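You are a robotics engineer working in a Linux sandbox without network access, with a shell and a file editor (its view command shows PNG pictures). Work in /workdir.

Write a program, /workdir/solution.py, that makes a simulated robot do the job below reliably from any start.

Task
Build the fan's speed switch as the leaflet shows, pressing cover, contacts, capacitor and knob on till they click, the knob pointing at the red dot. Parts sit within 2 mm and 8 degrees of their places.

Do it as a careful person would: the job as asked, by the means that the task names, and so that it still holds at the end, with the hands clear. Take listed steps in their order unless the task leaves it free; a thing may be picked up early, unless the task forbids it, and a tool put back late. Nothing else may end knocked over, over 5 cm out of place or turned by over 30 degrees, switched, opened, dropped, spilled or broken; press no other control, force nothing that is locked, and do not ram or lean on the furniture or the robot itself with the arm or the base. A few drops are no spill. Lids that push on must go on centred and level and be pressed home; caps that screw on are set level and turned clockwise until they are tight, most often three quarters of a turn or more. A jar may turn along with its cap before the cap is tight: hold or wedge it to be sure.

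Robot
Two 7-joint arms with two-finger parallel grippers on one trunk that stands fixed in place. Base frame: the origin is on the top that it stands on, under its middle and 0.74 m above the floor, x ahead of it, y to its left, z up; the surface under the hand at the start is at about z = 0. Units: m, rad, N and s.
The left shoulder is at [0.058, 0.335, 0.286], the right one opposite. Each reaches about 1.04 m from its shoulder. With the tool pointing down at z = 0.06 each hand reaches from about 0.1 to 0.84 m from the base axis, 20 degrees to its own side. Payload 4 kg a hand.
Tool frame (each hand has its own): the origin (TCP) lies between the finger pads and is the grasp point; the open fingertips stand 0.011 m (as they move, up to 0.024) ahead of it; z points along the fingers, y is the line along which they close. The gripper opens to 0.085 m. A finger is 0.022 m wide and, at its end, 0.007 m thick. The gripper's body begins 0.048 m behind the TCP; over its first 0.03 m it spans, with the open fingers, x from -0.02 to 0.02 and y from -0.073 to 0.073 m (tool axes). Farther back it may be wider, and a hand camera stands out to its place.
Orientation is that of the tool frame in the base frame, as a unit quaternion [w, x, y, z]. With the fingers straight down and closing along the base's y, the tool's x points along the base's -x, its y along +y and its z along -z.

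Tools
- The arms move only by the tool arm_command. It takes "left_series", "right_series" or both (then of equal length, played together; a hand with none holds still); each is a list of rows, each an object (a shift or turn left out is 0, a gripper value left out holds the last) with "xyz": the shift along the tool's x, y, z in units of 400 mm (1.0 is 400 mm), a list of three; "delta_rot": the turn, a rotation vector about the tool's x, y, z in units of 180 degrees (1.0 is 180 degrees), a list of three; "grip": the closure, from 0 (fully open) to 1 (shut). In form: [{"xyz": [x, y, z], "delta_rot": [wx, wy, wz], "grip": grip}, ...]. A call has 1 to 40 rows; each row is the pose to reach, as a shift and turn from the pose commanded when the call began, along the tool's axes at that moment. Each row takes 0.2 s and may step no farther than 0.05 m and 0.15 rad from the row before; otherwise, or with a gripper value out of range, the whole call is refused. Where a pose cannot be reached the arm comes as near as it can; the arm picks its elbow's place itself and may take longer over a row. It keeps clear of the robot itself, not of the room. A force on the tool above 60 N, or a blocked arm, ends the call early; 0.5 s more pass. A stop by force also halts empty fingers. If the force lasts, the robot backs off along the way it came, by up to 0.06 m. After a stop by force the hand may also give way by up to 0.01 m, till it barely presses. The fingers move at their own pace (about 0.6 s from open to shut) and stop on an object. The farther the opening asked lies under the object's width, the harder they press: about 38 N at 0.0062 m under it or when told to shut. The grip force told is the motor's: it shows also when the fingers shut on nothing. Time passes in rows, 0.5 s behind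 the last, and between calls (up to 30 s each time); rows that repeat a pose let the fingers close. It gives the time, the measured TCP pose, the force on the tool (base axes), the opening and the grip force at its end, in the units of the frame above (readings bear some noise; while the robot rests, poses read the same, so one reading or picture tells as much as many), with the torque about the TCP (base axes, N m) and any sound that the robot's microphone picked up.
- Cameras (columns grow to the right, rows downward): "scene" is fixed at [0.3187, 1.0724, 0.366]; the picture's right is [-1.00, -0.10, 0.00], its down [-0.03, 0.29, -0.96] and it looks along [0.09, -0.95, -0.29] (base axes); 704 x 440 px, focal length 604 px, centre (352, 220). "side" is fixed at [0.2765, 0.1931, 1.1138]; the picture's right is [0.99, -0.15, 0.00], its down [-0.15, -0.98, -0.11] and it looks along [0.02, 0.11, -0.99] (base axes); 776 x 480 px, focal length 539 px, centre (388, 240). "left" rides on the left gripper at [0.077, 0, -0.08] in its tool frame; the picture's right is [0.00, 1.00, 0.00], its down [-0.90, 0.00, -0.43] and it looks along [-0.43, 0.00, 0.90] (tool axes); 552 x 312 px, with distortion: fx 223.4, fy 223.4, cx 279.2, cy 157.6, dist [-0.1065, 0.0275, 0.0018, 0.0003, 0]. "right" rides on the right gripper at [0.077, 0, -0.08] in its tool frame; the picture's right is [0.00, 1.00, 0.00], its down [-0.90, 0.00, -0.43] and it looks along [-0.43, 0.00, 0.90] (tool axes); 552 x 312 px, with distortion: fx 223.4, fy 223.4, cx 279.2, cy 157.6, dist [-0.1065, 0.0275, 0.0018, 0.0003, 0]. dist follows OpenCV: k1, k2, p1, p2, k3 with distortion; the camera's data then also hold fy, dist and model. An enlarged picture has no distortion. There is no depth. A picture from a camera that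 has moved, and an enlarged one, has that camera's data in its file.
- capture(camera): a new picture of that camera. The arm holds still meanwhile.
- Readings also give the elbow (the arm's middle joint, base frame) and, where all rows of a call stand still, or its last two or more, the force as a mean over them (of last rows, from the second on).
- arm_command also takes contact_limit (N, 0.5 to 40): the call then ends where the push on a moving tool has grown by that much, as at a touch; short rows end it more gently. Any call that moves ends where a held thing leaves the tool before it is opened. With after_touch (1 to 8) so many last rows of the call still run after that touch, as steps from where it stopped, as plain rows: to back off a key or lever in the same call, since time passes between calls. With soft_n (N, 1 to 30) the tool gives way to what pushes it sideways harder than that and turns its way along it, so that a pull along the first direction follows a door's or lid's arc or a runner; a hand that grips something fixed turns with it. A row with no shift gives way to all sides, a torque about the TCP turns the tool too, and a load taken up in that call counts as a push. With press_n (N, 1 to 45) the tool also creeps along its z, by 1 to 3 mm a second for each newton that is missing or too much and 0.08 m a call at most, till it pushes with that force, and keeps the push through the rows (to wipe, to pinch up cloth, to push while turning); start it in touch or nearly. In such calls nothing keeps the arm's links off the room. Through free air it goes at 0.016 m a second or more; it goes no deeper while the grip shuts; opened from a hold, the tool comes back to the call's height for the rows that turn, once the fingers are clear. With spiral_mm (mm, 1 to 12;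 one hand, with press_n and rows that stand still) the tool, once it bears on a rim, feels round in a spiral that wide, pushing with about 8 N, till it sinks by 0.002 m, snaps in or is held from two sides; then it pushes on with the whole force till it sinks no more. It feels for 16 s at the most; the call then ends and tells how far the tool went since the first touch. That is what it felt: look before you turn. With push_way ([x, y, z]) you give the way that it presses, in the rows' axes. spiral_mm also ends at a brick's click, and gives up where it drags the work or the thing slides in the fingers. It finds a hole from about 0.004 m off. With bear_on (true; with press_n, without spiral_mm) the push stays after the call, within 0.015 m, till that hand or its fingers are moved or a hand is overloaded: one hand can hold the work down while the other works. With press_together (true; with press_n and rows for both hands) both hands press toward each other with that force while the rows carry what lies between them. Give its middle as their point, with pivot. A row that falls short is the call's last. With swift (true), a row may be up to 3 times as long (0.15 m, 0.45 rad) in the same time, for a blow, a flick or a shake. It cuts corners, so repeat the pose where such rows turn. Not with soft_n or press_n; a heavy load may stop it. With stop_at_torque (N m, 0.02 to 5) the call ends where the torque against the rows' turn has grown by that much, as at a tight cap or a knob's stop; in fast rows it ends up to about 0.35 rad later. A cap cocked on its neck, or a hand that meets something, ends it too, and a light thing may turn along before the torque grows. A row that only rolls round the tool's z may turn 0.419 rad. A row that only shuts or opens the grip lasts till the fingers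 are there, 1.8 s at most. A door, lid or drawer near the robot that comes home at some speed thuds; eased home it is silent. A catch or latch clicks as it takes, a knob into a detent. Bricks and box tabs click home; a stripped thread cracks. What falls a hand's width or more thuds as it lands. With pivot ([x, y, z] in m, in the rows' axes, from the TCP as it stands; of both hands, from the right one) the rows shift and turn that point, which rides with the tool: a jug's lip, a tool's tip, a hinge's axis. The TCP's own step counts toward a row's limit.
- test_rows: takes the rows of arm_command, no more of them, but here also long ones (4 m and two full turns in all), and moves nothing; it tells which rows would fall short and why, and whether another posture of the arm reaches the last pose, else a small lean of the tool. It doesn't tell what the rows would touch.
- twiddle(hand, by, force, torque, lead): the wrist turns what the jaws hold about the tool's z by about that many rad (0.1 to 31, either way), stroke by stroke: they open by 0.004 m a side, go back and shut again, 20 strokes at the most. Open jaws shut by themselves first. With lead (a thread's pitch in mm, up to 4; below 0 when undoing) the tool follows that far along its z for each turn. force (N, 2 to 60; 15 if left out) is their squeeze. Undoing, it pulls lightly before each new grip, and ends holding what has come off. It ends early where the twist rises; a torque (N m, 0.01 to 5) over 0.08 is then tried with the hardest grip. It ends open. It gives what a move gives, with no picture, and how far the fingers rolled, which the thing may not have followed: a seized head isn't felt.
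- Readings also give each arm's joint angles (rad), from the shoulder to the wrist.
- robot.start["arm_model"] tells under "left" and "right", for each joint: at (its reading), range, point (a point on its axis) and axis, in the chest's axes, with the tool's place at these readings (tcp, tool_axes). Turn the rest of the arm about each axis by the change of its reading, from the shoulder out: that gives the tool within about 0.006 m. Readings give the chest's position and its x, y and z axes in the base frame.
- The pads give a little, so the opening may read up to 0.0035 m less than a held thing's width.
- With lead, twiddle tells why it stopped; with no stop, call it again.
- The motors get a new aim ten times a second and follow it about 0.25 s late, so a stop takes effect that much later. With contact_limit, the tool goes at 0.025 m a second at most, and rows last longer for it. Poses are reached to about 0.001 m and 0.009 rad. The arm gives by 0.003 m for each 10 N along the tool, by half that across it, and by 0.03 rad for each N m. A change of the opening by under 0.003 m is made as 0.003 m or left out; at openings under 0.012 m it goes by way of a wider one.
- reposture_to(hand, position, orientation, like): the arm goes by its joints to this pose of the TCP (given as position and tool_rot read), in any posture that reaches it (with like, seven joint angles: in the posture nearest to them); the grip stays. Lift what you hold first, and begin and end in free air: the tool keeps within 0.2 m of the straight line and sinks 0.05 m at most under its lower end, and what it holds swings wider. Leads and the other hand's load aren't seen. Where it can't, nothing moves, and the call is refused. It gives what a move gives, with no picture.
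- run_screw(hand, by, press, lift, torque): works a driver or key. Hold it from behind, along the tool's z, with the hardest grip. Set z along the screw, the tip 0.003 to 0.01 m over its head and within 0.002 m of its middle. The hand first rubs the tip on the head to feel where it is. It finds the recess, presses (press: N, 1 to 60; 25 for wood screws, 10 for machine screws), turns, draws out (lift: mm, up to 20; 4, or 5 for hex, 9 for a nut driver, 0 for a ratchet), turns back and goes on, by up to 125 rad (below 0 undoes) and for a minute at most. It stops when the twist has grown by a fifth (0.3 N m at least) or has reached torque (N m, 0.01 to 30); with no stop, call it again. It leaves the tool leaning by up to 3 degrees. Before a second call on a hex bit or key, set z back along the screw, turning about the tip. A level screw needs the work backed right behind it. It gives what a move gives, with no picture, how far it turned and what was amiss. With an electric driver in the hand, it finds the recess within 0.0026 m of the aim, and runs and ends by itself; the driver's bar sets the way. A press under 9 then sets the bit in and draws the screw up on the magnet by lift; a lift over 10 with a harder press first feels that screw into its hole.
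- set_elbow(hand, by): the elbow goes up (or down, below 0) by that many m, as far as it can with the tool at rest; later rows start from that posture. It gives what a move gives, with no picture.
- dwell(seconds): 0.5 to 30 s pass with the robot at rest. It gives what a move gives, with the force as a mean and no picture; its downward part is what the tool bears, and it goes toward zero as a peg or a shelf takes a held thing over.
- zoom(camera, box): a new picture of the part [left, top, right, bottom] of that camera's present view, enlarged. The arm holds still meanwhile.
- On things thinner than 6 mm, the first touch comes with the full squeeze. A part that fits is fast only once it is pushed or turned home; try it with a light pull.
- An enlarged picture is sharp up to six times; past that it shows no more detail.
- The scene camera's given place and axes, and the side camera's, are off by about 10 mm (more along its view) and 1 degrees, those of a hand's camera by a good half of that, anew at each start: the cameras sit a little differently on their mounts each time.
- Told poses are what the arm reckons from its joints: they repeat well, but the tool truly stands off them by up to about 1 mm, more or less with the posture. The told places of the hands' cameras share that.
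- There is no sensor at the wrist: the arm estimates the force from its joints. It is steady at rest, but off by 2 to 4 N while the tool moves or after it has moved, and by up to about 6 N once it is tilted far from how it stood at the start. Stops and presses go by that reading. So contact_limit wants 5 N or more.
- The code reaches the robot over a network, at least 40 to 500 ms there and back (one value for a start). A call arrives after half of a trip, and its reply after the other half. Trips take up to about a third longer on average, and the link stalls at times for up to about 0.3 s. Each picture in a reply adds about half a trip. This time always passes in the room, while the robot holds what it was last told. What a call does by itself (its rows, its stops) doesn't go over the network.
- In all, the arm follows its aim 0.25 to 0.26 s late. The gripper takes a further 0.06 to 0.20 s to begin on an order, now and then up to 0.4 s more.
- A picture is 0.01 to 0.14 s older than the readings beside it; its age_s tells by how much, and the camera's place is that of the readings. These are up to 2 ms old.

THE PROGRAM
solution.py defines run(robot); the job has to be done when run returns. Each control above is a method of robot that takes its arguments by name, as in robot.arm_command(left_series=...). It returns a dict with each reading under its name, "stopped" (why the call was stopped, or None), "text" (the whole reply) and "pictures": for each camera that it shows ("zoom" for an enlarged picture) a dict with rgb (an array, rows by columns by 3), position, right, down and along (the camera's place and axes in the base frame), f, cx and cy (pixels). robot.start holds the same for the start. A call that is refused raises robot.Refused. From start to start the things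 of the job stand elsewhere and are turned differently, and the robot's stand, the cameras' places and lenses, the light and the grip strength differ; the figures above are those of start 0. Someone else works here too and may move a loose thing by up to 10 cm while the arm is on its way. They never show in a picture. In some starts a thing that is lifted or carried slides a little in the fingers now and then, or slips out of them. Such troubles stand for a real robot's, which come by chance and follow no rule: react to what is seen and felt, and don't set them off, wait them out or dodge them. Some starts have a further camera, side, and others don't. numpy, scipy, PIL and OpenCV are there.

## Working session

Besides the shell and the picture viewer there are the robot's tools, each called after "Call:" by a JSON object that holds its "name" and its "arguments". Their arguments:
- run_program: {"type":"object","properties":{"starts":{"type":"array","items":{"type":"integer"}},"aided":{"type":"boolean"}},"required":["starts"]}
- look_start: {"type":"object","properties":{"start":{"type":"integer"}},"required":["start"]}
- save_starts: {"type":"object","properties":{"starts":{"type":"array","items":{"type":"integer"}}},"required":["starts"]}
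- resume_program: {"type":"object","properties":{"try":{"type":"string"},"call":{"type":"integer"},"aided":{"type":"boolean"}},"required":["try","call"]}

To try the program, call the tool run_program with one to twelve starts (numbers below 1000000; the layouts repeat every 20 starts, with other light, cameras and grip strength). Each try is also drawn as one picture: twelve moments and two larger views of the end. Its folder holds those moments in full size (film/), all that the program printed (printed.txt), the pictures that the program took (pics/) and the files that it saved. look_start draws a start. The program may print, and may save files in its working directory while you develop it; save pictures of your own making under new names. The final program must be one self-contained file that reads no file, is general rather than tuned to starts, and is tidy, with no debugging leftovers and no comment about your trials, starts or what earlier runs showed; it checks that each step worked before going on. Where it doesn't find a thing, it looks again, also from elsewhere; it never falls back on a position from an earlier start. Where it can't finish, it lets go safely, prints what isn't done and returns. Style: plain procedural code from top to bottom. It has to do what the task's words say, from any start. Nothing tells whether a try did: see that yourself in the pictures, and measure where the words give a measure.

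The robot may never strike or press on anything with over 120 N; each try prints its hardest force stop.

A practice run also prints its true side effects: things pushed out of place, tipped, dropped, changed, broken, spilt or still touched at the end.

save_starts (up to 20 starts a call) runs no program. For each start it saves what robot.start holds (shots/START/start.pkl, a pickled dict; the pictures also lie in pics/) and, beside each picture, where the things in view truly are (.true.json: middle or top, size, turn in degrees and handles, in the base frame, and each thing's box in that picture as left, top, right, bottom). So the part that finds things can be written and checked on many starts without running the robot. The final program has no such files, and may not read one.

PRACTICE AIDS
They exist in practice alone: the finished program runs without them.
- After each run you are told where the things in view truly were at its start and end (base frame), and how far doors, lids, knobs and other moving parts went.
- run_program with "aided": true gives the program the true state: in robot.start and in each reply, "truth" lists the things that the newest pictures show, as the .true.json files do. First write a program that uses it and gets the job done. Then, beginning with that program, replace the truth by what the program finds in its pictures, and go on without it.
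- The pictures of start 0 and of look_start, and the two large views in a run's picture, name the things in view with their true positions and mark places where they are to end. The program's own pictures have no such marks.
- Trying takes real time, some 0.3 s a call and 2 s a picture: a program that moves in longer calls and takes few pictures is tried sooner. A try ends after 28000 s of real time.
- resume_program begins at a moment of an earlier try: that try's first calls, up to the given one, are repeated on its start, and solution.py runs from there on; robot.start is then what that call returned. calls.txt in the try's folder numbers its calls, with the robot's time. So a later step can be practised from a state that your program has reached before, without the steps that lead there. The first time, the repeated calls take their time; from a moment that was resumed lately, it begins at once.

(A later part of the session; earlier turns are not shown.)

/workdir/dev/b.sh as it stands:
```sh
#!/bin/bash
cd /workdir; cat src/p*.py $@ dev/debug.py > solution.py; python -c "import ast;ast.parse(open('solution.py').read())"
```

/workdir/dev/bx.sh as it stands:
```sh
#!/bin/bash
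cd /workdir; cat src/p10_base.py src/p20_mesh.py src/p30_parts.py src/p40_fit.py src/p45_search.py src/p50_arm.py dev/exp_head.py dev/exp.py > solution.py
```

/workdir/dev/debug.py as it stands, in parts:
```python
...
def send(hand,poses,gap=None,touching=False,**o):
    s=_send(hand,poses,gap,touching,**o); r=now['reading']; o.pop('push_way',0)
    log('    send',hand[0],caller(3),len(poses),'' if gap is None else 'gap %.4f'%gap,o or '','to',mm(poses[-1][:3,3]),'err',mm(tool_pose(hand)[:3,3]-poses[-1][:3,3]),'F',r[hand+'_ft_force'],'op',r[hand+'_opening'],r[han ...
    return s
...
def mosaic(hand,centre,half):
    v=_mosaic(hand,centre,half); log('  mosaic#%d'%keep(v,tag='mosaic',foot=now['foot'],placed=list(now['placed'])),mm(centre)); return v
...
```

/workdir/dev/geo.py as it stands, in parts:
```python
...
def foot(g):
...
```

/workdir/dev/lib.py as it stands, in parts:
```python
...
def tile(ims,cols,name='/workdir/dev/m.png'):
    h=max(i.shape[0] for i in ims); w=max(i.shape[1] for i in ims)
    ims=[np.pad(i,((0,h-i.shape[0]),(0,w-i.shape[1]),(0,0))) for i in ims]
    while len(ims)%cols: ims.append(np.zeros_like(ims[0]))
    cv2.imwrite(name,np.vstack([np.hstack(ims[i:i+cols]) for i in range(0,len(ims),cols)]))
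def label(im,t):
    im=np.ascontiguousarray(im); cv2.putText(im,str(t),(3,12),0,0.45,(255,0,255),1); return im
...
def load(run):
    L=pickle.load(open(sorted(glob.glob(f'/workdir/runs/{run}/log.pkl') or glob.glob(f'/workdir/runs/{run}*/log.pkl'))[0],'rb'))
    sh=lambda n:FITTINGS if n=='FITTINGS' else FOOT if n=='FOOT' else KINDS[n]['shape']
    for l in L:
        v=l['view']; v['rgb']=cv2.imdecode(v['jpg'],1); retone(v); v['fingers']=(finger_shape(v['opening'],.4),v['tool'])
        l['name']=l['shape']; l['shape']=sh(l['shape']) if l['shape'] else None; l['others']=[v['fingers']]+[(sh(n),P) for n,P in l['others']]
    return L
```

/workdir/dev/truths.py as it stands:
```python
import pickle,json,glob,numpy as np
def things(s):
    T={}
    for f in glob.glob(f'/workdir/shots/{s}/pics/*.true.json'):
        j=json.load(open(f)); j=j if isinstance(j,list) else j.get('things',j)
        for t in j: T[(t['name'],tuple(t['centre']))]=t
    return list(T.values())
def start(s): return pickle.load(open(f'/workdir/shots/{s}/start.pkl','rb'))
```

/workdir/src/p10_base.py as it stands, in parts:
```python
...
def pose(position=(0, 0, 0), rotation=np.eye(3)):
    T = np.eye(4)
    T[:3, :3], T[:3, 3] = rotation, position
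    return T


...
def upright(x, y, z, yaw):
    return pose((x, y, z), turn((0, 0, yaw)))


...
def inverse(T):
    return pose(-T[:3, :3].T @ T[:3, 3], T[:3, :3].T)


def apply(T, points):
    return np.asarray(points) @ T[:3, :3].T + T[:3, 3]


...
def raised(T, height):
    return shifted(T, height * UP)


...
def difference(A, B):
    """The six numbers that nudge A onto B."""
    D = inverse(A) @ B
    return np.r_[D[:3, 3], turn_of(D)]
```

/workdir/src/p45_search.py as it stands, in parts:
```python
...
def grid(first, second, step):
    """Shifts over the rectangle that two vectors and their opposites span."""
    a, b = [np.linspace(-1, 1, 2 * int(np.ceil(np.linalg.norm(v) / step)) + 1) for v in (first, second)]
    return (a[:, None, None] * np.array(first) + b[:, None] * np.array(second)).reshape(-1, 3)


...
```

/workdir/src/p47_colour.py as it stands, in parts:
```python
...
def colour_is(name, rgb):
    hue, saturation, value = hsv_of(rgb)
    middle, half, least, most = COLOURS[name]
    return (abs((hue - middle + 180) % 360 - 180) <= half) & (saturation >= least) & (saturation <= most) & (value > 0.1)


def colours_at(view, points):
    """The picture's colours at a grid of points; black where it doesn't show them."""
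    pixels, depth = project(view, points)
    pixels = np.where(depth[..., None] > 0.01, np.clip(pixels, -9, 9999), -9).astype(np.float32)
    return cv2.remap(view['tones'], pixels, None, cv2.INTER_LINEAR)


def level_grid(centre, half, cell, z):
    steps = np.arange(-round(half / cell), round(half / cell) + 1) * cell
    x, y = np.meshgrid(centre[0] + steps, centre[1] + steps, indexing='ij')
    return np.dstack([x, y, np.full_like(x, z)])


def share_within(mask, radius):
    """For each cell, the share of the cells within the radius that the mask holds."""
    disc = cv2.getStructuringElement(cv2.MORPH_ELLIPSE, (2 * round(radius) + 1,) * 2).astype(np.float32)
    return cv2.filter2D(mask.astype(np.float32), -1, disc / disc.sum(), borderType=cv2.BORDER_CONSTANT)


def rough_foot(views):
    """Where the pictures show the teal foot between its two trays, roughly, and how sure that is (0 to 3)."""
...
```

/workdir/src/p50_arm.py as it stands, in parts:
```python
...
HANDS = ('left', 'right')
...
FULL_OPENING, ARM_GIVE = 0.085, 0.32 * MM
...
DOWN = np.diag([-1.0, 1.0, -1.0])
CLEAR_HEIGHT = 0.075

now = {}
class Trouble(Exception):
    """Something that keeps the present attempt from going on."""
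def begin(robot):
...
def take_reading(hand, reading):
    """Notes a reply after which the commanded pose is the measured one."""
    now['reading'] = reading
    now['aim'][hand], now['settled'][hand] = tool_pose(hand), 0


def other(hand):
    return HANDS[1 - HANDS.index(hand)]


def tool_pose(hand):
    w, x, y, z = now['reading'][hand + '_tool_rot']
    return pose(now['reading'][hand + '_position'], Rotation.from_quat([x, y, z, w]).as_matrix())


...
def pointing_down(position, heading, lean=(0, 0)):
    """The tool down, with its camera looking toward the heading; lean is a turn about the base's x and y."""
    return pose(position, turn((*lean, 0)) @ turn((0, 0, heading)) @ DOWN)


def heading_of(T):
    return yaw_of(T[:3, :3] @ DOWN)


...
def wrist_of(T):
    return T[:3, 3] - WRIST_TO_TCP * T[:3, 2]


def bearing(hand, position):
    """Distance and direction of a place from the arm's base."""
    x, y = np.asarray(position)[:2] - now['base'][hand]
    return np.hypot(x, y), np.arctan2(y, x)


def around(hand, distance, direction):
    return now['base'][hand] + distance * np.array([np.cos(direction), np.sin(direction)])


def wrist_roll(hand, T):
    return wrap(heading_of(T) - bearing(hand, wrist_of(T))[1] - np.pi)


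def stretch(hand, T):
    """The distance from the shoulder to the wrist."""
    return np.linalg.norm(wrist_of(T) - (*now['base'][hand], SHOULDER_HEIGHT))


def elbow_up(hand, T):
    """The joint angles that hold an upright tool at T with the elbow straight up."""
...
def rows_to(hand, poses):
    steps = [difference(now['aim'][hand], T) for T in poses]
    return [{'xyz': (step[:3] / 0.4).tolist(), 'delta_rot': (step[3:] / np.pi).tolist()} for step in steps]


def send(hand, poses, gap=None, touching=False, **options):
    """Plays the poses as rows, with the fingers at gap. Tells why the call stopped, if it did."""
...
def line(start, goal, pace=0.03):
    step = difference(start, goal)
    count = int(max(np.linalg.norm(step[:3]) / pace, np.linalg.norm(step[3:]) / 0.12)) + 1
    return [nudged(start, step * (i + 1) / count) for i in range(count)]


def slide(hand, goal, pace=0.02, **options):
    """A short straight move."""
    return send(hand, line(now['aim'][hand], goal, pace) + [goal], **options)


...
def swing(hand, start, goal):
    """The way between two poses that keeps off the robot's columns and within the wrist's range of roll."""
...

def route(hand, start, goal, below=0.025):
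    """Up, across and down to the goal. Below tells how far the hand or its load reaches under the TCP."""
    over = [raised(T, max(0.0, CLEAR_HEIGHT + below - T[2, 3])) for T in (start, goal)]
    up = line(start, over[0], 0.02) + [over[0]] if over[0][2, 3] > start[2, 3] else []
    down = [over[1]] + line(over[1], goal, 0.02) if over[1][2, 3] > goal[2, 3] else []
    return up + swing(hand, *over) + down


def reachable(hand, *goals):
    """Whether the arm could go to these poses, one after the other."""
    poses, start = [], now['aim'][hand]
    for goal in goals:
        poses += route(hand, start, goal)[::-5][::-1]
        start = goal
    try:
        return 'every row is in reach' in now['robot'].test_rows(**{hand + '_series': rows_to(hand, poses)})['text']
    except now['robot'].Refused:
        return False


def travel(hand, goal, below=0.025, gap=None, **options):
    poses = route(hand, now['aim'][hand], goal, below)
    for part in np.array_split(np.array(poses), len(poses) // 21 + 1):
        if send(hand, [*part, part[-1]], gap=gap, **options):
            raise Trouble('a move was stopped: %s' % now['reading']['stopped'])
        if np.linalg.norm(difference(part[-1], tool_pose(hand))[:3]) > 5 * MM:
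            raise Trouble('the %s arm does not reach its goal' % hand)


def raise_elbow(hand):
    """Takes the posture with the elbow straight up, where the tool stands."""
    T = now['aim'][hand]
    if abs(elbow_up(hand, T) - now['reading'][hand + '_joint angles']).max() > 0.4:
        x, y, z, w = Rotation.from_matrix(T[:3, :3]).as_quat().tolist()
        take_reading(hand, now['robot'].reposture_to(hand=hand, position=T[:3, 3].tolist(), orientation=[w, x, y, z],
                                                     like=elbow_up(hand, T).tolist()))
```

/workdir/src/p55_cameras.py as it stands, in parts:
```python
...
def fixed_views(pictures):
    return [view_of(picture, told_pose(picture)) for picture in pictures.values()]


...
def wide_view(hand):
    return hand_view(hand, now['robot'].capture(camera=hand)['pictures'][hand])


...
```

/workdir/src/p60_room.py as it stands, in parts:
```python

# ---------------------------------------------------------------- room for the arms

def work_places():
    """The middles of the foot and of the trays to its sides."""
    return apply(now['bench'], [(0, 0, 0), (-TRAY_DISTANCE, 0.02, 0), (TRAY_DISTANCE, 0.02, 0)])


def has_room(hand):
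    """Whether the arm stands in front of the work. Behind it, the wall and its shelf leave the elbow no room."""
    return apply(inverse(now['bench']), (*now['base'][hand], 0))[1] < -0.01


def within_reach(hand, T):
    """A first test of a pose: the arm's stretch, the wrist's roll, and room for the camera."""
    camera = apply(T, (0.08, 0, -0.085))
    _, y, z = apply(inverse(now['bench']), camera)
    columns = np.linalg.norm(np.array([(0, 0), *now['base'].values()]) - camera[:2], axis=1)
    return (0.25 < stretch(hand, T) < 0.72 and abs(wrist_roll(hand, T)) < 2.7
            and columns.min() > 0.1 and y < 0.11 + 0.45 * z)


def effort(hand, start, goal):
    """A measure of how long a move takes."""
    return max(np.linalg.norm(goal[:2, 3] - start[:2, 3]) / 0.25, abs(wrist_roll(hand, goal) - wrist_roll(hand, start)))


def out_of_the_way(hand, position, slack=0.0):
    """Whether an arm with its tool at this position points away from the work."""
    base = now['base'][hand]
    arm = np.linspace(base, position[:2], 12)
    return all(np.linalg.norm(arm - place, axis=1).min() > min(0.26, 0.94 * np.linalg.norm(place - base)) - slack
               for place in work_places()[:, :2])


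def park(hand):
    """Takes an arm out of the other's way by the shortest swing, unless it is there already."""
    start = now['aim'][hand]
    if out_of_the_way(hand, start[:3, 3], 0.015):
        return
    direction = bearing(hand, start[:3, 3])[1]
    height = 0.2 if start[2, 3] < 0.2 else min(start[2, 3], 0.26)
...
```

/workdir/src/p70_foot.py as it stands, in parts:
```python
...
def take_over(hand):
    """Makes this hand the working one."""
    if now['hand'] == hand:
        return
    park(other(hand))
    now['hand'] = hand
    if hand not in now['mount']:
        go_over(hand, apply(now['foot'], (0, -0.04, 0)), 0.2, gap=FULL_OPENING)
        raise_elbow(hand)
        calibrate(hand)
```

Call:
{"name": "resume_program", "arguments": {"try": "014_start21", "call": 1}}

```text
start 21: the program ran to its end; ended at 4 s after 2 calls; force stops 0; side effects: none; picture: runs/015_start21/film.png
truly, at the start (base frame, m): weighted fan foot middle [0.232, -0.088, 0.025], turned -101.0 degrees; key spring middle [0.155, 0.219, 0.011], turned -88.0 degrees; red switch key middle [0.219, 0.133, 0.017], turned -88.0 degrees; key spring middle [0.156, 0.175, 0.011], turned -88.0 degrees; white switch key middle [0.217, 0.221, 0.017], turned -88.0 degrees; key spring middle [0.157, 0.131, 0.011], turned -88.0 degrees; yellow switch key middle [0.221, 0.089, 0.017], turned -88.0 degrees; key spring middle [0.159, 0.087, 0.011], turned -88.0 degrees; blue switch key middle [0.218, 0.177, 0.017], turned -88.0 degrees; latch bar middle [0.291, 0.158, 0.012], turned -88.0 degrees; contact block middle [0.168, -0.269, 0.016], turned -90.0 degrees; contact block middle [0.168, -0.325, 0.016], turned -90.0 degrees; contact block middle [0.168, -0.381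, 0.016], turned -90.0 degrees; switch cover middle [0.3, -0.325, 0.014], turned -90.0 degrees; capacitor middle [0.224, -0.281, 0.019], turned -90.0 degrees; timer knob middle [0.224, -0.369, 0.013], turned -90.0 degrees
truly, at the end (base frame, m): weighted fan foot middle [0.232, -0.088, 0.025], turned -101.0 degrees; key spring middle [0.155, 0.219, 0.011], turned -88.0 degrees; red switch key middle [0.219, 0.133, 0.017], turned -88.0 degrees; key spring middle [0.156, 0.175, 0.011], turned -88.0 degrees; white switch key middle [0.217, 0.221, 0.017], turned -88.0 degrees; key spring middle [0.157, 0.131, 0.011], turned -88.0 degrees; yellow switch key middle [0.221, 0.089, 0.017], turned -88.0 degrees; key spring middle [0.159, 0.087, 0.011], turned -88.0 degrees; blue switch key middle [0.218, 0.177, 0.017], turned -88.0 degrees; latch bar middle [0.291, 0.158, 0.012], turned -88.0 degrees; contact block middle [0.168, -0.269, 0.016], turned -90.0 degrees; contact block middle [0.168, -0.325, 0.016], turned -90.0 degrees; contact block middle [0.168, -0.381, 0.016], turned -90.0 degrees; switch cover middle [0.3, -0.325, 0.014], turned -90.0 degrees; capacitor middle [0.224, -0.281, 0.019], turned -90.0 degrees; timer knob middle [0.224, -0.369, 0.013], turned -90.0 degrees
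[0.3268, -0.2571, 0.6029] [0.319, 0.703, 1.962, 1.986, -0.646, 1.487, -1.655] [0.259, -0.5627, 0.2635]
```

```bash
cd /workdir; cat > /tmp/a.py <<'E'
exec(open('/workdir/dev/lib.py').read())
import os,collections
R=collections.defaultdict(list)
for s in sorted(map(int,os.listdir('/workdir/shots'))):
    r=start(s); B={h:np.array(r['arm_model'][h]['point'][0][:2]) for h in HANDS}
    out=[]
    for cams in (('scene',),('scene','left','right')):
        sure,F=rough_foot(fixed_views({c:r['pictures'][c] for c in cams}))
        out.append(max(apply(inverse(F),(*B[h],0))[1] for h in HANDS))
    R[s%20].append(out)
    if s%20 not in (1,4,17,14,19):
        h='left' if s%20==18 else 'right'; sg=1 if h=='right' else -1
        p=np.array(r[h+'_position'])*(1,sg,1); e=np.array(r[h+'_elbow'])*(1,sg,1)
        if np.linalg.norm(p-(.372,-.337,.243))>.01 or np.linalg.norm(e-(.2,-.08,.6))>.03: print(s,np.round(p,2),np.round(e,2),np.round(r[h+'_joint angles'],1))
for k,v in R.items(): print(k,np.round(np.array(v).T,2).tolist())
E
python /tmp/a.py
```

```text
0 [ 0.37 -0.34  0.24] [ 0.22 -0.06  0.57] [-2.1 -0.8 -1.2  2.  -0.8  1.5 -2.1]
2 [0.38 0.03 0.25] [ 0.1  -0.09  0.63] [-1.8 -0.6 -2.2  1.4 -0.5  1.4  2.7]
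3 [ 0.36 -0.26  0.24] [ 0.13 -0.05  0.6 ] [-1.8 -0.7 -1.3  2.  -0.7  1.5 -2.4]
5 [ 0.37 -0.34  0.24] [ 0.22 -0.06  0.57] [-2.1 -0.8 -1.2  2.  -0.8  1.5 -2.1]
6 [ 0.36 -0.26  0.24] [ 0.11 -0.09  0.63] [-1.8 -0.6 -1.4  2.  -0.6  1.3 -2.5]
7 [ 0.36 -0.26  0.24] [ 0.09 -0.14  0.66] [-1.8 -0.5 -1.5  2.  -0.5  1.2 -2.7]
9 [ 0.36 -0.26  0.24] [ 0.11 -0.09  0.63] [-1.8 -0.6 -1.4  2.  -0.6  1.3 -2.5]
11 [ 0.36 -0.26  0.24] [ 0.12 -0.06  0.61] [-1.8 -0.7 -1.3  2.  -0.7  1.4 -2.4]
13 [ 0.36 -0.26  0.24] [ 0.13 -0.05  0.59] [-1.9 -0.8 -1.3  2.  -0.7  1.5 -2.4]
15 [ 0.36 -0.26  0.24] [ 0.11 -0.09  0.63] [-1.8 -0.6 -1.4  2.  -0.6  1.3 -2.5]
16 [ 0.36 -0.26  0.24] [ 0.13 -0.05  0.59] [-1.9 -0.8 -1.3  2.  -0.7  1.5 -2.4]
100 [ 0.36 -0.26  0.24] [ 0.13 -0.06  0.6 ] [-1.8 -0.7 -1.3  2.  -0.7  1.4 -2.4]
103 [ 0.36 -0.26  0.24] [ 0.11 -0.09  0.63] [-1.8 -0.6 -1.4  2.  -0.6  1.3 -2.5]
106 [0.38 0.02 0.26] [ 0.07 -0.05  0.6 ] [-1.6 -0.7 -1.8  1.5  2.4 -1.5 -0.2]
107 [ 0.36 -0.26  0.24] [ 0.13 -0.05  0.59] [-1.9 -0.8 -1.3  2.  -0.7  1.5 -2.4]
108 [ 0.36 -0.26  0.24] [ 0.13 -0.05  0.59] [-1.9 -0.8 -1.3  2.  -0.7  1.5 -2.4]
109 [ 0.37 -0.34  0.18] [ 0.23 -0.06  0.56] [-2.2 -0.8 -1.4  2.1 -0.8  1.4 -2. ]
110 [ 0.37 -0.34  0.18] [ 0.23 -0.06  0.56] [-2.2 -0.8 -1.4  2.1 -0.9  1.4 -2. ]
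111 [0.38 0.03 0.3 ] [ 0.09 -0.1   0.64] [-1.8 -0.6 -2.2  1.3 -0.5  1.5  2.7]
113 [0.38 0.03 0.28] [ 0.09 -0.1   0.64] [-1.8 -0.6 -2.2  1.4 -0.5  1.4  2.7]
115 [ 0.36 -0.26  0.24] [ 0.13 -0.05  0.59] [-1.9 -0.8 -1.3  2.  -0.7  1.5 -2.4]
116 [ 0.37 -0.34  0.18] [ 0.23 -0.06  0.56] [-2.2 -0.8 -1.4  2.1 -0.8  1.4 -2. ]
222 [ 0.36 -0.26  0.24] [ 0.12 -0.07  0.61] [-1.8 -0.7 -1.4  2.  -0.7  1.4 -2.5]
226 [ 0.36 -0.26  0.24] [ 0.11 -0.09  0.63] [-1.8 -0.6 -1.4  2.  -0.6  1.3 -2.5]
229 [ 0.36 -0.26  0.24] [ 0.13 -0.05  0.59] [-1.9 -0.8 -1.3  2.  -0.7  1.5 -2.4]
233 [ 0.36 -0.26  0.24] [ 0.13 -0.05  0.59] [-1.9 -0.8 -1.3  2.  -0.7  1.5 -2.4]
238 [ 0.37 -0.34  0.26] [ 0.18 -0.09  0.61] [-2.1 -0.7 -1.3  1.9 -0.7  1.5 -2.2]
342 [0.38 0.02 0.25] [ 0.07 -0.05  0.6 ] [-1.7 -0.7 -1.9  1.5  2.5 -1.5 -0.2]
349 [0.38 0.03 0.3 ] [ 0.09 -0.11  0.64] [-1.8 -0.6 -2.2  1.3 -0.5  1.5  2.7]
353 [ 0.36 -0.26  0.24] [ 0.13 -0.05  0.59] [-1.9 -0.8 -1.3  2.  -0.7  1.5 -2.4]
358 [ 0.36 -0.26  0.28] [ 0.1  -0.09  0.63] [-1.8 -0.6 -1.3  1.9 -0.6  1.5 -2.5]
0 [[0.19, 0.16], [0.2, 0.18]]
1 [[-0.12, -0.14, -0.14, -0.14], [-0.12, -0.14, -0.14, -0.14]]
2 [[0.25, 0.25, 0.21, 0.2], [0.24, 0.22, 0.16, 0.28]]
3 [[0.18, 0.16], [0.2, 0.19]]
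4 [[-0.12, -0.15, -0.13, -0.14], [-0.12, -0.15, -0.13, -0.14]]
5 [[0.21, 0.15], [0.19, 0.15]]
6 [[0.29, 0.29, 0.32, 0.27], [0.26, 0.26, 0.3, 0.29]]
7 [[0.25, 0.26], [0.19, 0.25]]
8 [[0.3, 0.2], [0.25, 0.19]]
9 [[0.2, 0.16, 0.25, 0.24], [0.21, 0.2, 0.25, 0.24]]
10 [[0.19, 0.19], [0.19, 0.18]]
11 [[0.25, 0.23], [0.25, 0.28]]
12 [[0.15, 0.18], [0.15, 0.18]]
13 [[0.22, 0.18, 0.22, 0.26], [0.22, 0.18, 0.21, 0.26]]
14 [[-0.05, -0.12, -0.1, -0.08], [-0.05, -0.12, -0.1, -0.08]]
15 [[0.14, 0.14], [0.14, 0.18]]
16 [[0.3, 0.27], [0.3, 0.27]]
17 [[-0.14, -0.15, -0.1, -0.13], [-0.14, -0.17, -0.1, -0.15]]
18 [[0.06, 0.07, 0.09, 0.09], [0.06, 0.02, -0.04, 0.01]]
19 [[-0.12, -0.15, -0.09, -0.12], [-0.12, -0.15, -0.09, -0.12]]
```

```bash
cd /workdir; python - <<'E'
p='src/p50_arm.py'; s=open(p).read()
a=s.index('def route(')
s=s[:a]+'''def route(hand, start, goal, below=0.025):
    """Up and across to over the goal. Below tells how far the hand or its load reaches under the TCP."""
    over = [raised(T, max(0.0, CLEAR_HEIGHT + below - T[2, 3])) for T in (start, goal)]
    up = line(start, over[0], 0.02) + [over[0]] if over[0][2, 3] > start[2, 3] else []
    return up + swing(hand, *over)


def reachable(hand, *goals):
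    """Whether the arm could go to these poses, one after the other."""
    poses, start = [], now['aim'][hand]
    for goal in goals:
        poses += route(hand, start, goal)[::-5][::-1] + [goal]
        start = goal
    try:
        return 'every row is in reach' in now['robot'].test_rows(**{hand + '_series': rows_to(hand, poses)})['text']
    except now['robot'].Refused:
        return False


def elbow_aside(hand):
    """How far the elbow stands out of the upright plane through the shoulder and the wrist."""
    out, direction = bearing(hand, now['reading'][hand + '_elbow'])
    return abs(out * np.sin(direction - bearing(hand, wrist_of(tool_pose(hand)))[1]))


def move_elbow(hand, height):
    by = height - now['reading'][hand + '_elbow'][2]
    take_reading(hand, now['robot'].set_elbow(hand=hand, by=by))


def travel(hand, goal, below=0.025, gap=None):
    """Goes to the goal, or to a clear height over it. Keeps the elbow upright: aside it would meet the furniture."""
    poses = route(hand, now['aim'][hand], goal, below)
    for part in np.array_split(np.array(poses), len(poses) // 13 + 1):
        if send(hand, [*part, part[-1]], gap=gap):
            raise Trouble('a move was stopped: %s' % now['reading']['stopped'])
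        if np.linalg.norm(difference(part[-1], tool_pose(hand))[:3]) > 5 * MM:
            raise Trouble('the %s arm does not reach its goal' % hand)
        if elbow_aside(hand) > 0.05:
            move_elbow(hand, now['reading'][hand + '_elbow'][2] + 0.1)


def stand_upright(hand):
    """Takes the posture with the elbow straight up, where the tool stands."""
    T = now['aim'][hand]
    T = pointing_down(T[:3, 3], bearing(hand, T[:3, 3])[1] + np.pi + np.clip(wrist_roll(hand, T), -2.5, 2.5))
    if abs(elbow_up(hand, T) - now['reading'][hand + '_joint angles']).max() > 0.5:
        x, y, z, w = Rotation.from_matrix(T[:3, :3]).as_quat().tolist()
        take_reading(hand, now['robot'].reposture_to(hand=hand, position=T[:3, 3].tolist(), orientation=[w, x, y, z],
                                                     like=elbow_up(hand, T).tolist()))
'''
open(p,'w').write(s)

open('src/p60_room.py','w').write('''

# ---------------------------------------------------------------- room for the arms

def depth_on_bench(point):
    """How far a point lies behind the foot's place, toward the leaflet and the wall."""
    return apply(inverse(now['bench']), (point[0], point[1], 0))[1]


def has_room(hand):
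    """Whether the arm stands in front of the work. Behind it, the wall and its shelf leave the elbow no room."""
    return depth_on_bench(now['base'][hand]) < 0


def within_reach(hand, T):
    """A first test of a pose: the arm's stretch, the wrist's roll, and room for the camera."""
    camera = apply(T, (0.08, 0, -0.085))
    columns = np.linalg.norm(np.array([(0, 0), *now['base'].values()]) - camera[:2], axis=1)
    return 0.25 < stretch(hand, T) < 0.72 and abs(wrist_roll(hand, T)) < 2.75 and columns.min() > 0.1


def near_leaflet(T):
    """How deep the hand reaches into the space that is left to the leaflet, which leans back behind the foot."""
    corners = apply(inverse(now['bench']) @ T, [(0.105, 0, -0.06), (0, 0.06, 0.01), (0, -0.06, 0.01)])
    x, y, z = corners.T
    return max(0.0, np.minimum(y - 0.15 - 0.7 * z, 0.3 - abs(x)).max())


def effort(hand, start, goal):
    """A measure of how long a move takes."""
    return max(np.linalg.norm(goal[:2, 3] - start[:2, 3]) / 0.25, abs(wrist_roll(hand, goal) - wrist_roll(hand, start)))


def draw_in(hand):
    """Takes the tool from its start to just ahead of its shoulder. An elbow that stands aside is kept from rising."""
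    start, inward = now['aim'][hand], 1 if hand == 'right' else -1
    wrist = now['reading'][hand + '_joint angles'][6]
    heading = heading_of(start) - bearing(hand, start[:3, 3])[1] + inward * (0.17 + np.clip(wrist, -2, 2) - wrist)
    goal = pointing_down((*around(hand, WAITING_REACH, inward * 0.17), WAITING_HEIGHT), heading)
    if elbow_aside(hand) < 0.08:
        slide(hand, goal, 0.03)
        return
    height = now['reading'][hand + '_elbow'][2]
    for T in line(start, goal):
        if slide(hand, T, 0.04, contact_limit=20):
            raise Trouble('the %s arm met something on its way in' % hand)
        if now['reading'][hand + '_elbow'][2] > height + 0.008:
            move_elbow(hand, height)
    if not has_room(hand):
        move_elbow(hand, 0.625)


def out_of_the_way(hand, position, slack=0.0):
    """Whether an arm with its tool at this position points away from the work."""
    base = now['base'][hand]
    arm = np.linspace(base, position[:2], 12)
    return all(np.linalg.norm(arm - place[:2], axis=1).min() > min(0.26, 0.94 * np.linalg.norm(place[:2] - base)) - slack
               for place in (now['foot'][:3, 3], *now['trays']))


def park(hand):
    """Swings an arm outward till it is out of the other's way."""
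    start = now['aim'][hand]
    if not has_room(hand) or out_of_the_way(hand, start[:3, 3], 0.02):
        return
    if hand not in now['mount']:
        stand_upright(hand)
    for direction in np.arange(0, 2.0, 0.05) * (1 if hand == 'left' else -1):
        position = (*around(hand, WAITING_REACH, direction), WAITING_HEIGHT)
        if out_of_the_way(hand, position):
            break
    roll = np.clip(wrist_roll(hand, now['aim'][hand]), -2, 2)
    travel(hand, pointing_down(position, direction + np.pi + roll))


def go_over(hand, place, height=0.17, below=0.025, gap=None, shun=()):
    """Brings the hand's camera over a place, from another side than the headings to shun."""
    options = []
    for shift in grid((0.12, 0, 0), (0, 0.12, 0), 0.03):
        for heading in np.arange(12) * np.pi / 6:
            T = pointing_down((*(place[:2] + shift[:2]), height), heading)
            if within_reach(hand, T) and not near_leaflet(T):
                ahead, aside = T[:2, :2].T @ shift[:2]
                cost = np.hypot(ahead - 0.02, 0.6 * aside) / 0.02 + effort(hand, now['aim'][hand], T)
                options.append((cost + sum(8 * np.cos(heading - old) for old in shun), T))
    options.sort(key=lambda option: option[0])
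    for _, T in options[:4] + options[4::12]:
        if reachable(hand, T):
            travel(hand, T, below, gap)
            return
    raise Trouble('the %s arm finds no place to look from' % hand)
''')
p='src/p50_arm.py'; s=open(p).read()
s=s.replace("CLEAR_HEIGHT = 0.075\n","CLEAR_HEIGHT, WAITING_REACH, WAITING_HEIGHT = 0.075, 0.27, 0.2\n"); open(p,'w').write(s)
p='src/p70_foot.py'; s=open(p).read()
s=s.replace('''        go_over(hand, apply(now['foot'], (0, -0.04, 0)), 0.2, gap=FULL_OPENING)
        raise_elbow(hand)
''','''        stand_upright(hand)
''')
s=s.rstrip()+'''


def set_out(robot):
    """Finds the work roughly in the start pictures, and brings the arms to where they can begin."""
    pictures = robot.start['pictures']
    for cameras in (['scene'], list(pictures)):
        sure, bench = rough_foot(fixed_views({name: pictures[name] for name in cameras if name in pictures}))
        if sure > 0.6:
            break
    if bench is None:
        raise Trouble('the fan foot is not to be seen')
    now.update(bench=bench, foot=bench, trays=[apply(bench, (side * TRAY_DISTANCE, 0.02, 0)) for side in (-1, 1)])
    first = min(HANDS, key=lambda hand: depth_on_bench(now['base'][hand]))
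    draw_in(other(first))
    draw_in(first)
    take_over(first)
    now['bench'] = pose(now['foot'][:3, 3], bench[:3, :3])
    now['trays'] = [apply(now['bench'], (side * TRAY_DISTANCE, 0.02, 0)) for side in (-1, 1)]
'''
open(p,'w').write(s)
E
cat > dev/stage2.py <<'E'

def tray_near(hand, place):
    floor = level_grid(place, 0.25, 0.005, TRAY_FLOOR)
    share = share_within(colour_is('green', colours_at(wide_view(hand), floor)), 0.125 / 0.005)
    return floor[np.unravel_index(share.argmax(), share.shape)] if share.max() > 0.3 else place

def run(robot):
    begin(robot); set_out(robot)
    for hand in (now['hand'],other(now['hand'])):
        if not has_room(hand): continue
        take_over(hand)
        for i,p in enumerate(now['trays']):
            try:
                go_over(hand,p); p=now['trays'][i]=tray_near(hand,p); go_over(hand,p); mosaic(hand,p,.15)
            except Trouble: pass
E
sed -i "s/'el',round(r\[hand+'_elbow'\]\[2\],2)/'el',np.round(r[hand+'_elbow'],2),'%.2f'%elbow_aside(hand)/" dev/debug.py; dev/b.sh dev/stage2.py
cat > /tmp/a.py <<'E'
exec(open('/workdir/dev/lib.py').read())
import os
for s in sorted(map(int,os.listdir('/workdir/shots'))):
    T=things(s); f=[t for t in T if 'foot' in t['name']][0]; y=np.median([t['yaw'] for t in T if 'key' in t['name'] or 'contact' in t['name']]); y=round(y/45)*45
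    F=upright(*f['centre'][:2],0,np.radians(y))
    for t in T:
        if 'leaflet' in t['name']: print(s,np.round(apply(inverse(F),t['centre'])*1e3),t['yaw'],'cover,bar y',[round(apply(inverse(F),t['centre'])[1]*1e3) for t in T if 'cover' in t['name'] or 'bar' in t['name']])
E
python /tmp/a.py
```

```text
14 [  5. 312. 133.] -92.0 cover,bar y [137, 102]
119 [ 30. 338. 133.] -86.0 cover,bar y [131, 113]
```

Call:
{"name": "run_program", "arguments": {"starts": [21,19,342,78], "aided": true}}

```text
start 21: the program ran to its end; ended at 148 s after 96 calls; force stops 0; side effects: none; picture: runs/016_start21/film.png
truly, at the start (base frame, m): weighted fan foot middle [0.232, -0.088, 0.025], turned -101.0 degrees; key spring middle [0.155, 0.219, 0.011], turned -88.0 degrees; red switch key middle [0.219, 0.133, 0.017], turned -88.0 degrees; key spring middle [0.156, 0.175, 0.011], turned -88.0 degrees; white switch key middle [0.217, 0.221, 0.017], turned -88.0 degrees; key spring middle [0.157, 0.131, 0.011], turned -88.0 degrees; yellow switch key middle [0.221, 0.089, 0.017], turned -88.0 degrees; key spring middle [0.159, 0.087, 0.011], turned -88.0 degrees; blue switch key middle [0.218, 0.177, 0.017], turned -88.0 degrees; latch bar middle [0.291, 0.158, 0.012], turned -88.0 degrees; contact block middle [0.168, -0.269, 0.016], turned -90.0 degrees; contact block middle [0.168, -0.325, 0.016], turned -90.0 degrees; contact block middle [0.168, -0.381, 0.016], turned -90.0 degrees; switch cover middle [0.3, -0.325, 0.014], turned -90.0 degrees; capacitor middle [0.224, -0.281, 0.019], turned -90.0 degrees; timer knob middle [0.224, -0.369, 0.013], turned -90.0 degrees
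truly, at the end (base frame, m): weighted fan foot middle [0.232, -0.088, 0.025], turned -101.0 degrees; key spring middle [0.155, 0.219, 0.011], turned -88.0 degrees; red switch key middle [0.219, 0.133, 0.017], turned -88.0 degrees; key spring middle [0.156, 0.175, 0.011], turned -88.0 degrees; white switch key middle [0.217, 0.221, 0.017], turned -88.0 degrees; key spring middle [0.157, 0.131, 0.011], turned -88.0 degrees; yellow switch key middle [0.221, 0.089, 0.017], turned -88.0 degrees; key spring middle [0.159, 0.087, 0.011], turned -88.0 degrees; blue switch key middle [0.218, 0.177, 0.017], turned -88.0 degrees; latch bar middle [0.291, 0.158, 0.012], turned -88.0 degrees; contact block middle [0.168, -0.269, 0.016], turned -90.0 degrees; contact block middle [0.168, -0.325, 0.016], turned -90.0 degrees; contact block middle [0.168, -0.381, 0.016], turned -90.0 degrees; switch cover middle [0.3, -0.325, 0.014], turned -90.0 degrees; capacitor middle [0.224, -0.281, 0.019], turned -90.0 degrees; timer knob middle [0.224, -0.369, 0.013], turned -90.0 degrees

start 19: the program ran to its end; ended at 112 s after 100 calls; force stops 0; side effects: none; picture: runs/016_start19/film.png
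truly, at the start (base frame, m): weighted fan foot middle [0.188, 0.124, 0.025], turned -99.0 degrees; key spring middle [0.185, 0.429, 0.011], turned -90.0 degrees; red switch key middle [0.247, 0.341, 0.017], turned -90.0 degrees; key spring middle [0.185, 0.385, 0.011], turned -90.0 degrees; white switch key middle [0.247, 0.429, 0.017], turned -90.0 degrees; key spring middle [0.185, 0.341, 0.011], turned -90.0 degrees; yellow switch key middle [0.247, 0.297, 0.017], turned -90.0 degrees; key spring middle [0.185, 0.297, 0.011], turned -90.0 degrees; blue switch key middle [0.247, 0.385, 0.017], turned -90.0 degrees; latch bar middle [0.319, 0.363, 0.012], turned -90.0 degrees; contact block middle [0.167, -0.068, 0.016], turned -88.0 degrees; contact block middle [0.169, -0.124, 0.016], turned -88.0 degrees; contact block middle [0.171, -0.18, 0.016], turned -88.0 degrees; switch cover middle [0.301, -0.119, 0.014], turned -88.0 degrees; capacitor middle [0.223, -0.078, 0.019], turned -88.0 degrees; timer knob middle [0.226, -0.166, 0.013], turned -88.0 degrees
truly, at the end (base frame, m): weighted fan foot middle [0.188, 0.124, 0.025], turned -99.0 degrees; key spring middle [0.185, 0.429, 0.011], turned -90.0 degrees; red switch key middle [0.247, 0.341, 0.017], turned -90.0 degrees; key spring middle [0.185, 0.385, 0.011], turned -90.0 degrees; white switch key middle [0.247, 0.429, 0.017], turned -90.0 degrees; key spring middle [0.185, 0.341, 0.011], turned -90.0 degrees; yellow switch key middle [0.247, 0.297, 0.017], turned -90.0 degrees; key spring middle [0.185, 0.297, 0.011], turned -90.0 degrees; blue switch key middle [0.247, 0.385, 0.017], turned -90.0 degrees; latch bar middle [0.319, 0.363, 0.012], turned -90.0 degrees; contact block middle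 [0.167, -0.068, 0.016], turned -88.0 degrees; contact block middle [0.169, -0.124, 0.016], turned -88.0 degrees; contact block middle [0.171, -0.18, 0.016], turned -88.0 degrees; switch cover middle [0.301, -0.119, 0.014], turned -88.0 degrees; capacitor middle [0.223, -0.078, 0.019], turned -88.0 degrees; timer knob middle [0.226, -0.166, 0.013], turned -88.0 degrees

start 342: the program ran to its end; ended at 60 s after 55 calls; force stops 0; side effects: none; picture: runs/016_start342/film.png
truly, at the start (base frame, m): weighted fan foot middle [0.382, 0.209, 0.025], turned -143.0 degrees; key spring middle [0.573, 0.456, 0.011], turned -136.0 degrees; red switch key middle [0.553, 0.35, 0.017], turned -136.0 degrees; key spring middle [0.542, 0.425, 0.011], turned -136.0 degrees; white switch key middle [0.616, 0.411, 0.017], turned -136.0 degrees; key spring middle [0.51, 0.394, 0.011], turned -136.0 degrees; yellow switch key middle [0.522, 0.319, 0.017], turned -136.0 degrees; key spring middle [0.479, 0.363, 0.011], turned -136.0 degrees; blue switch key middle [0.585, 0.38, 0.017], turned -136.0 degrees; latch bar middle [0.619, 0.313, 0.012], turned -136.0 degrees; contact block middle [0.217, 0.114, 0.016], turned -137.0 degrees; contact block middle [0.177, 0.076, 0.016], turned -137.0 degrees; contact block middle [0.136, 0.037, 0.016], turned -137.0 degrees; switch cover middle [0.267, -0.02, 0.014], turned -137.0 degrees; capacitor middle [0.247, 0.065, 0.019], turned -137.0 degrees; timer knob middle [0.183, 0.005, 0.013], turned -137.0 degrees
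truly, at the end (base frame, m): weighted fan foot middle [0.382, 0.209, 0.025], turned -143.0 degrees; key spring middle [0.573, 0.456, 0.011], turned -136.0 degrees; red switch key middle [0.553, 0.35, 0.017], turned -136.0 degrees; key spring middle [0.542, 0.425, 0.011], turned -136.0 degrees; white switch key middle [0.616, 0.411, 0.017], turned -136.0 degrees; key spring middle [0.51, 0.394, 0.011], turned -136.0 degrees; yellow switch key middle [0.522, 0.319, 0.017], turned -136.0 degrees; key spring middle [0.479, 0.363, 0.011], turned -136.0 degrees; blue switch key middle [0.585, 0.38, 0.017], turned -136.0 degrees; latch bar middle [0.619, 0.313, 0.012], turned -136.0 degrees; contact block middle [0.217, 0.114, 0.016], turned -137.0 degrees; contact block middle [0.177, 0.076, 0.016], turned -137.0 degrees; contact block middle [0.136, 0.037, 0.016], turned -137.0 degrees; switch cover middle [0.267, -0.02, 0.014], turned -137.0 degrees; capacitor middle [0.247, 0.065, 0.019], turned -137.0 degrees; timer knob middle [0.183, 0.005, 0.013], turned -137.0 degrees

start 78: the program ran to its end; ended at 87 s after 71 calls; force stops 0; side effects: none; picture: runs/016_start78/film.png
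truly, at the start (base frame, m): weighted fan foot middle [0.368, -0.184, 0.025], turned -56.0 degrees; key spring middle [0.127, 0.005, 0.011], turned -44.0 degrees; red switch key middle [0.234, -0.011, 0.017], turned -44.0 degrees; key spring middle [0.159, -0.025, 0.011], turned -44.0 degrees; white switch key middle [0.17, 0.05, 0.017], turned -44.0 degrees; key spring middle [0.191, -0.056, 0.011], turned -44.0 degrees; yellow switch key middle [0.266, -0.041, 0.017], turned -44.0 degrees; key spring middle [0.223, -0.086, 0.011], turned -44.0 degrees; blue switch key middle [0.202, 0.019, 0.017], turned -44.0 degrees; latch bar middle [0.267, 0.056, 0.012], turned -44.0 degrees; contact block middle [0.447, -0.357, 0.016], turned -46.0 degrees; contact block middle [0.486, -0.397, 0.016], turned -46.0 degrees; contact block middle [0.525, -0.437, 0.016], turned -46.0 degrees; switch cover middle [0.581, -0.305, 0.014], turned -46.0 degrees; capacitor middle [0.496, -0.326, 0.019], turned -46.0 degrees; timer knob middle [0.557, -0.389, 0.013], turned -46.0 degrees
truly, at the end (base frame, m): weighted fan foot middle [0.368, -0.184, 0.025], turned -56.0 degrees; key spring middle [0.127, 0.005, 0.011], turned -44.0 degrees; red switch key middle [0.234, -0.011, 0.017], turned -44.0 degrees; key spring middle [0.159, -0.025, 0.011], turned -44.0 degrees; white switch key middle [0.17, 0.05, 0.017], turned -44.0 degrees; key spring middle [0.191, -0.056, 0.011], turned -44.0 degrees; yellow switch key middle [0.266, -0.041, 0.017], turned -44.0 degrees; key spring middle [0.223, -0.086, 0.011], turned -44.0 degrees; blue switch key middle [0.202, 0.019, 0.017], turned -44.0 degrees; latch bar middle [0.267, 0.056, 0.012], turned -44.0 degrees; contact block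 middle [0.447, -0.357, 0.016], turned -46.0 degrees; contact block middle [0.486, -0.397, 0.016], turned -46.0 degrees; contact block middle [0.525, -0.437, 0.016], turned -46.0 degrees; switch cover middle [0.581, -0.305, 0.014], turned -46.0 degrees; capacitor middle [0.496, -0.326, 0.019], turned -46.0 degrees; timer knob middle [0.557, -0.389, 0.013], turned -46.0 degrees
```

```bash
cd /workdir; python - <<'E'
import re
s=open('dev/debug.py').read()
s=s.replace("r[hand+'_finger_force'],'el'","'el'")
open('dev/debug.py','w').write(s)
E
sh(){ sed -E "s/\{'contact_limit': 20\}//; s/err \[[^]]*\] F \[[^]]*\] op [0-9.]+ [0-9.]+//; s/  +/ /g" $1 | cut -c1-150; }; sh runs/016_start21/trace.txt | grep -v -E "locate" | head -50; echo; grep -h -E "mount|TROUBLE|unreach|real" runs/016_*/trace.txt | cut -c1-250;  sh runs/016_start342/trace.txt | grep -E "draw_in|set_el" | sed -n '14,24p'
```

```text
 send r draw_in 2 to [ 427.6 -425.2 263.5] el [ 0.32 -0.13 0.55] 0.26 q7 -1.854 t 2.0
 send r draw_in 2 to [ 413.1 -405.1 254.4] el [ 0.3 -0.11 0.55] 0.26 q7 -1.806 t 4.2
 send r draw_in 2 to [ 398.6 -384.9 245.4] el [ 0.28 -0.09 0.55] 0.27 q7 -1.763 t 6.4
 send r draw_in 2 to [ 384.1 -364.8 236.3] el [ 0.26 -0.07 0.55] 0.28 q7 -1.719 t 8.6
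 send r draw_in 2 to [ 369.6 -344.7 227.2] el [ 0.24 -0.06 0.55] 0.28 q7 -1.681 t 10.8
 send r draw_in 2 to [ 355.1 -324.6 218.2] el [ 0.22 -0.04 0.55] 0.29 q7 -1.649 t 13.1
 send r draw_in 2 to [ 340.6 -304.4 209.1] el [ 0.2 -0.02 0.54] 0.29 q7 -1.621 t 15.4
 send r draw_in 2 to [ 326.1 -284.3 200. ] el [ 0.17 -0.01 0.54] 0.30 q7 -1.599 t 17.6
 send l draw_in 11 to [326.1 284.3 200. ] el [0.08 0.33 0.71] 0.00 q7 2.072 t 20.8
 reposture_to [0.257, 0.058, 0.096, 2.185, -0.005, 0.901, -2.484] [0.086, -0.3289, 0.706] None 27.6
 send r park 11 to [ 170.3 -576.4 200. ] el [ 0.08 -0.35 0.71] 0.01 q7 -1.908 t 30.9
 send l go_over 12 gap 0.0850 to [210. -80. 170.] el [0.17 0.17 0.66] 0.05 q7 1.772 t 34.8
 send l calibrate 3 to [229.2 -89.1 140. ] el [0.19 0.15 0.65] 0.05 q7 2.009 t 39.0
 set_elbow 0.09999999999999998 [0.965, 0.553, -0.326, 1.728, 0.216, 0.901, 2.007] [0.19, 0.153, 0.6451] None 40.2
 send l calibrate 13 to [229.2 -89.1 140. ] el [0.14 0.14 0.65] 0.00 q7 0.784 t 45.2
 send l calibrate 13 to [229.2 -89.1 140. ] el [0.09 0.11 0.65] 0.06 q7 -0.485 t 50.3
 set_elbow 0.09999999999999998 [1.353, 0.525, 0.25, 1.749, -0.164, 0.885, -0.599] [0.1122, 0.1239, 0.6489] None 52.0
 send l calibrate 13 to [229.2 -89.1 140. ] el [0.06 0.1 0.64] 0.09 q7 -1.833 t 57.0
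 set_elbow 0.09999999999999998 [1.52, 0.553, 0.494, 1.752, -0.314, 0.918, -1.904] [0.0771, 0.107, 0.6422] None 58.5
 mount left 4 rms 0.40 [ 2.7 4.2 4.4 8.4 -5.9 -1.1] foot [233.4 -88. 0. ] -100.62
 send l go_over 9 to [302.8 172.6 170. ] el [0.09 0.26 0.7 ] 0.04 q7 -1.927 t 62.8
 send l go_over 4 to [227.8 187.6 170. ] el [0.07 0.33 0.71] 0.01 q7 -2.269 t 65.7
 mosaic#5 [227.8 157.6 4.2]
 send l go_over 8 to [215.4 -55. 170. ] el [0.07 0.15 0.67] 0.06 q7 -2.075 t 71.8
 set_elbow 0.09999999999999998 [1.339, 0.41, 0.213, 1.824, -0.105, 0.92, -2.229] [0.1041, 0.167, 0.6709] None 73.6
 send l go_over 8 to [ 203. -297. 170.] el [ 0.12 -0. 0.54] 0.02 q7 -2.316 t 76.1
 send l go_over 3 to [ 238. -302. 170.] el [ 0.14 -0.01 0.53] 0.01 q7 -2.279 t 78.8
 mosaic#6 [ 238. -332. 4.2]
 send l park 12 to [271. 77. 185.2] el [0.1 0.25 0.7 ] 0.02 q7 -2.07 t 86.6
 send l park 12 to [303.1 447.4 200. ] el [0.09 0.33 0.71] 0.01 q7 -1.915 t 90.0
 reposture_to [-0.998, 0.058, 0.173, 2.194, -0.012, 0.897, -1.963] [0.0689, -0.3541, 0.7062] None 92.8
 send r go_over 10 gap 0.0850 to [ 406.3 -376.9 184.3] el [ 0.16 -0.37 0.69] 0.03 q7 -2.32 t 96.1
 send r go_over 10 gap 0.0850 to [ 233.4 -118. 170. ] el [ 0.13 -0.32 0.7 ] 0.05 q7 -2.639 t 99.2
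 send r calibrate 4 to [235.1 -83.7 140. ] el [ 0.19 -0.29 0.69] 0.08 q7 -2.555 t 103.4
 set_elbow 0.09999999999999998 [0.534, 0.291, -0.499, 2.197, 0.213, 0.696, -2.426] [0.165, -0.275, 0.69] None 105.1
 send r calibrate 13 to [235.1 -83.7 140. ] el [ 0.21 -0.3 0.68] 0.10 q7 -1.216 t 110.0
 set_elbow 0.09999999999999998 [0.738, 0.265, -0.257, 2.201, 0.11, 0.688, -0.866] [0.144, -0.261, 0.6922] None 112.4
 send r calibrate 13 to [235.1 -83.7 140. ] el [ 0.18 -0.28 0.69] 0.07 q7 0.447 t 117.5
 set_elbow 0.09999999999999998 [0.796, 0.26, -0.185, 2.203, 0.073, 0.688, 0.667] [0.139, -0.258, 0.6929] None 119.5
 send r calibrate 13 to [235.1 -83.7 140. ] el [ 0.17 -0.28 0.69] 0.05 q7 1.965 t 124.6
 set_elbow 0.09999999999999998 [0.527, 0.293, -0.511, 2.197, 0.22, 0.696, 1.963] [0.166, -0.276, 0.689] None 125.9
 mount right 4 rms 0.26 [ 1.7 -4.7 5.5 9.3 0.1 -0.3] foot [233.6 -87.7 0. ] -100.84
 send r go_over 9 to [197.8 157.6 170. ] el [ 0.2 -0.12 0.62] 0.07 q7 1.611 t 130.3
 set_elbow 0.09999999999999998 [1.121, 0.613, -0.278, 1.491, 0.176, 1.066, 1.712] [0.17, -0.1159, 0.6311] None 131.9
 send r go_over 2 to [197.8 152.6 170. ] el [ 0.17 -0.12 0.64] 0.05 q7 1.696 t 134.4
 mosaic#12 [227.8 152.6 4.2]
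 send r go_over 9 to [ 222.4 -125.9 170.2] el [ 0.09 -0.31 0.7 ] 0.01 q7 1.553 t 140.6
 send r go_over 8 to [ 238. -302. 170.] el [ 0.02 -0.35 0.7 ] 0.01 q7 1.374 t 143.1
 send r go_over 2 to [ 238. -297. 170.] el [ 0.03 -0.35 0.71] 0.01 q7 1.354 t 145.7
 mosaic#13 [ 238. -327. 4.2]

  mount left 4 rms 0.29 [-0.6  6.  -3.3  8.2  7.   2.5] foot [188.9 124.3   0. ] -98.42
  mount right 4 rms 0.20 [ 1.8  2.3  3.6 -3.6  0.1 -1.3] foot [188.2 123.5   0. ] -99.26
real 126 s
  mount left 4 rms 0.40 [ 2.7  4.2  4.4  8.4 -5.9 -1.1] foot [233.4 -88.    0. ] -100.62
  mount right 4 rms 0.26 [ 1.7 -4.7  5.5  9.3  0.1 -0.3] foot [233.6 -87.7   0. ] -100.84
real 155 s
  mount left 4 rms 0.28 [ 4.1  1.6 -4.7  3.8 -2.  -3.5] foot [382.9 207.5   0. ] -142.65
real 69 s
  mount right 4 rms 0.39 [4.9 0.5 1.1 3.7 0.6 0.7] foot [ 368.7 -183.4    0. ] -55.34
real 97 s
 send r draw_in 2 to [ 330.7 -256.9 204.8] el [ 0.1 -0.06 0.6 ] 0.25 q7 0.141 t 23.1
 send r draw_in 2 to [ 326.1 -284.3 200. ] el [ 0.12 -0.07 0.61] 0.25 q7 0.176 t 25.0
 set_elbow 0.017000000000000015 [-1.833, -0.646, -1.351, 2.159, 2.47, -1.234, 0.133] [0.117, -0.0779, 0.6181] None 26.0
 send l draw_in 13 to [326.1 284.3 200. ] el [0.08 0.33 0.71] 0.01 q7 -2.152 t 29.1
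 set_elbow 0.09999999999999998 [0.269, 0.33, -0.126, 2.086, 0.066, 0.726, -0.822] [0.1921, 0.2989, 0.684] None 38.3
 set_elbow 0.09999999999999998 [0.194, 0.337, -0.216, 2.086, 0.105, 0.726, 0.648] [0.197, 0.309, 0.6831] None 43.4
 set_elbow 0.09999999999999998 [0.094, 0.356, -0.347, 2.07, 0.176, 0.749, 2.016] [0.205, 0.322, 0.681] None 48.4
```

```bash
cd /workdir; cat > /tmp/a.py <<'E'
exec(open('/workdir/dev/lib.py').read())
import os
ims=[]
for d in sorted(glob.glob('/workdir/runs/01[46]_*')):
    run=os.path.basename(d)
    for i,l in enumerate(load(run)):
        if l['tag']=='mosaic': ims.append(label(cv2.resize(l['view']['rgb'][...,::-1],(250,250),interpolation=cv2.INTER_AREA),f'{run} {i}'))
tile(ims,7)
E
python /tmp/a.py
```

```text
(no output)
```

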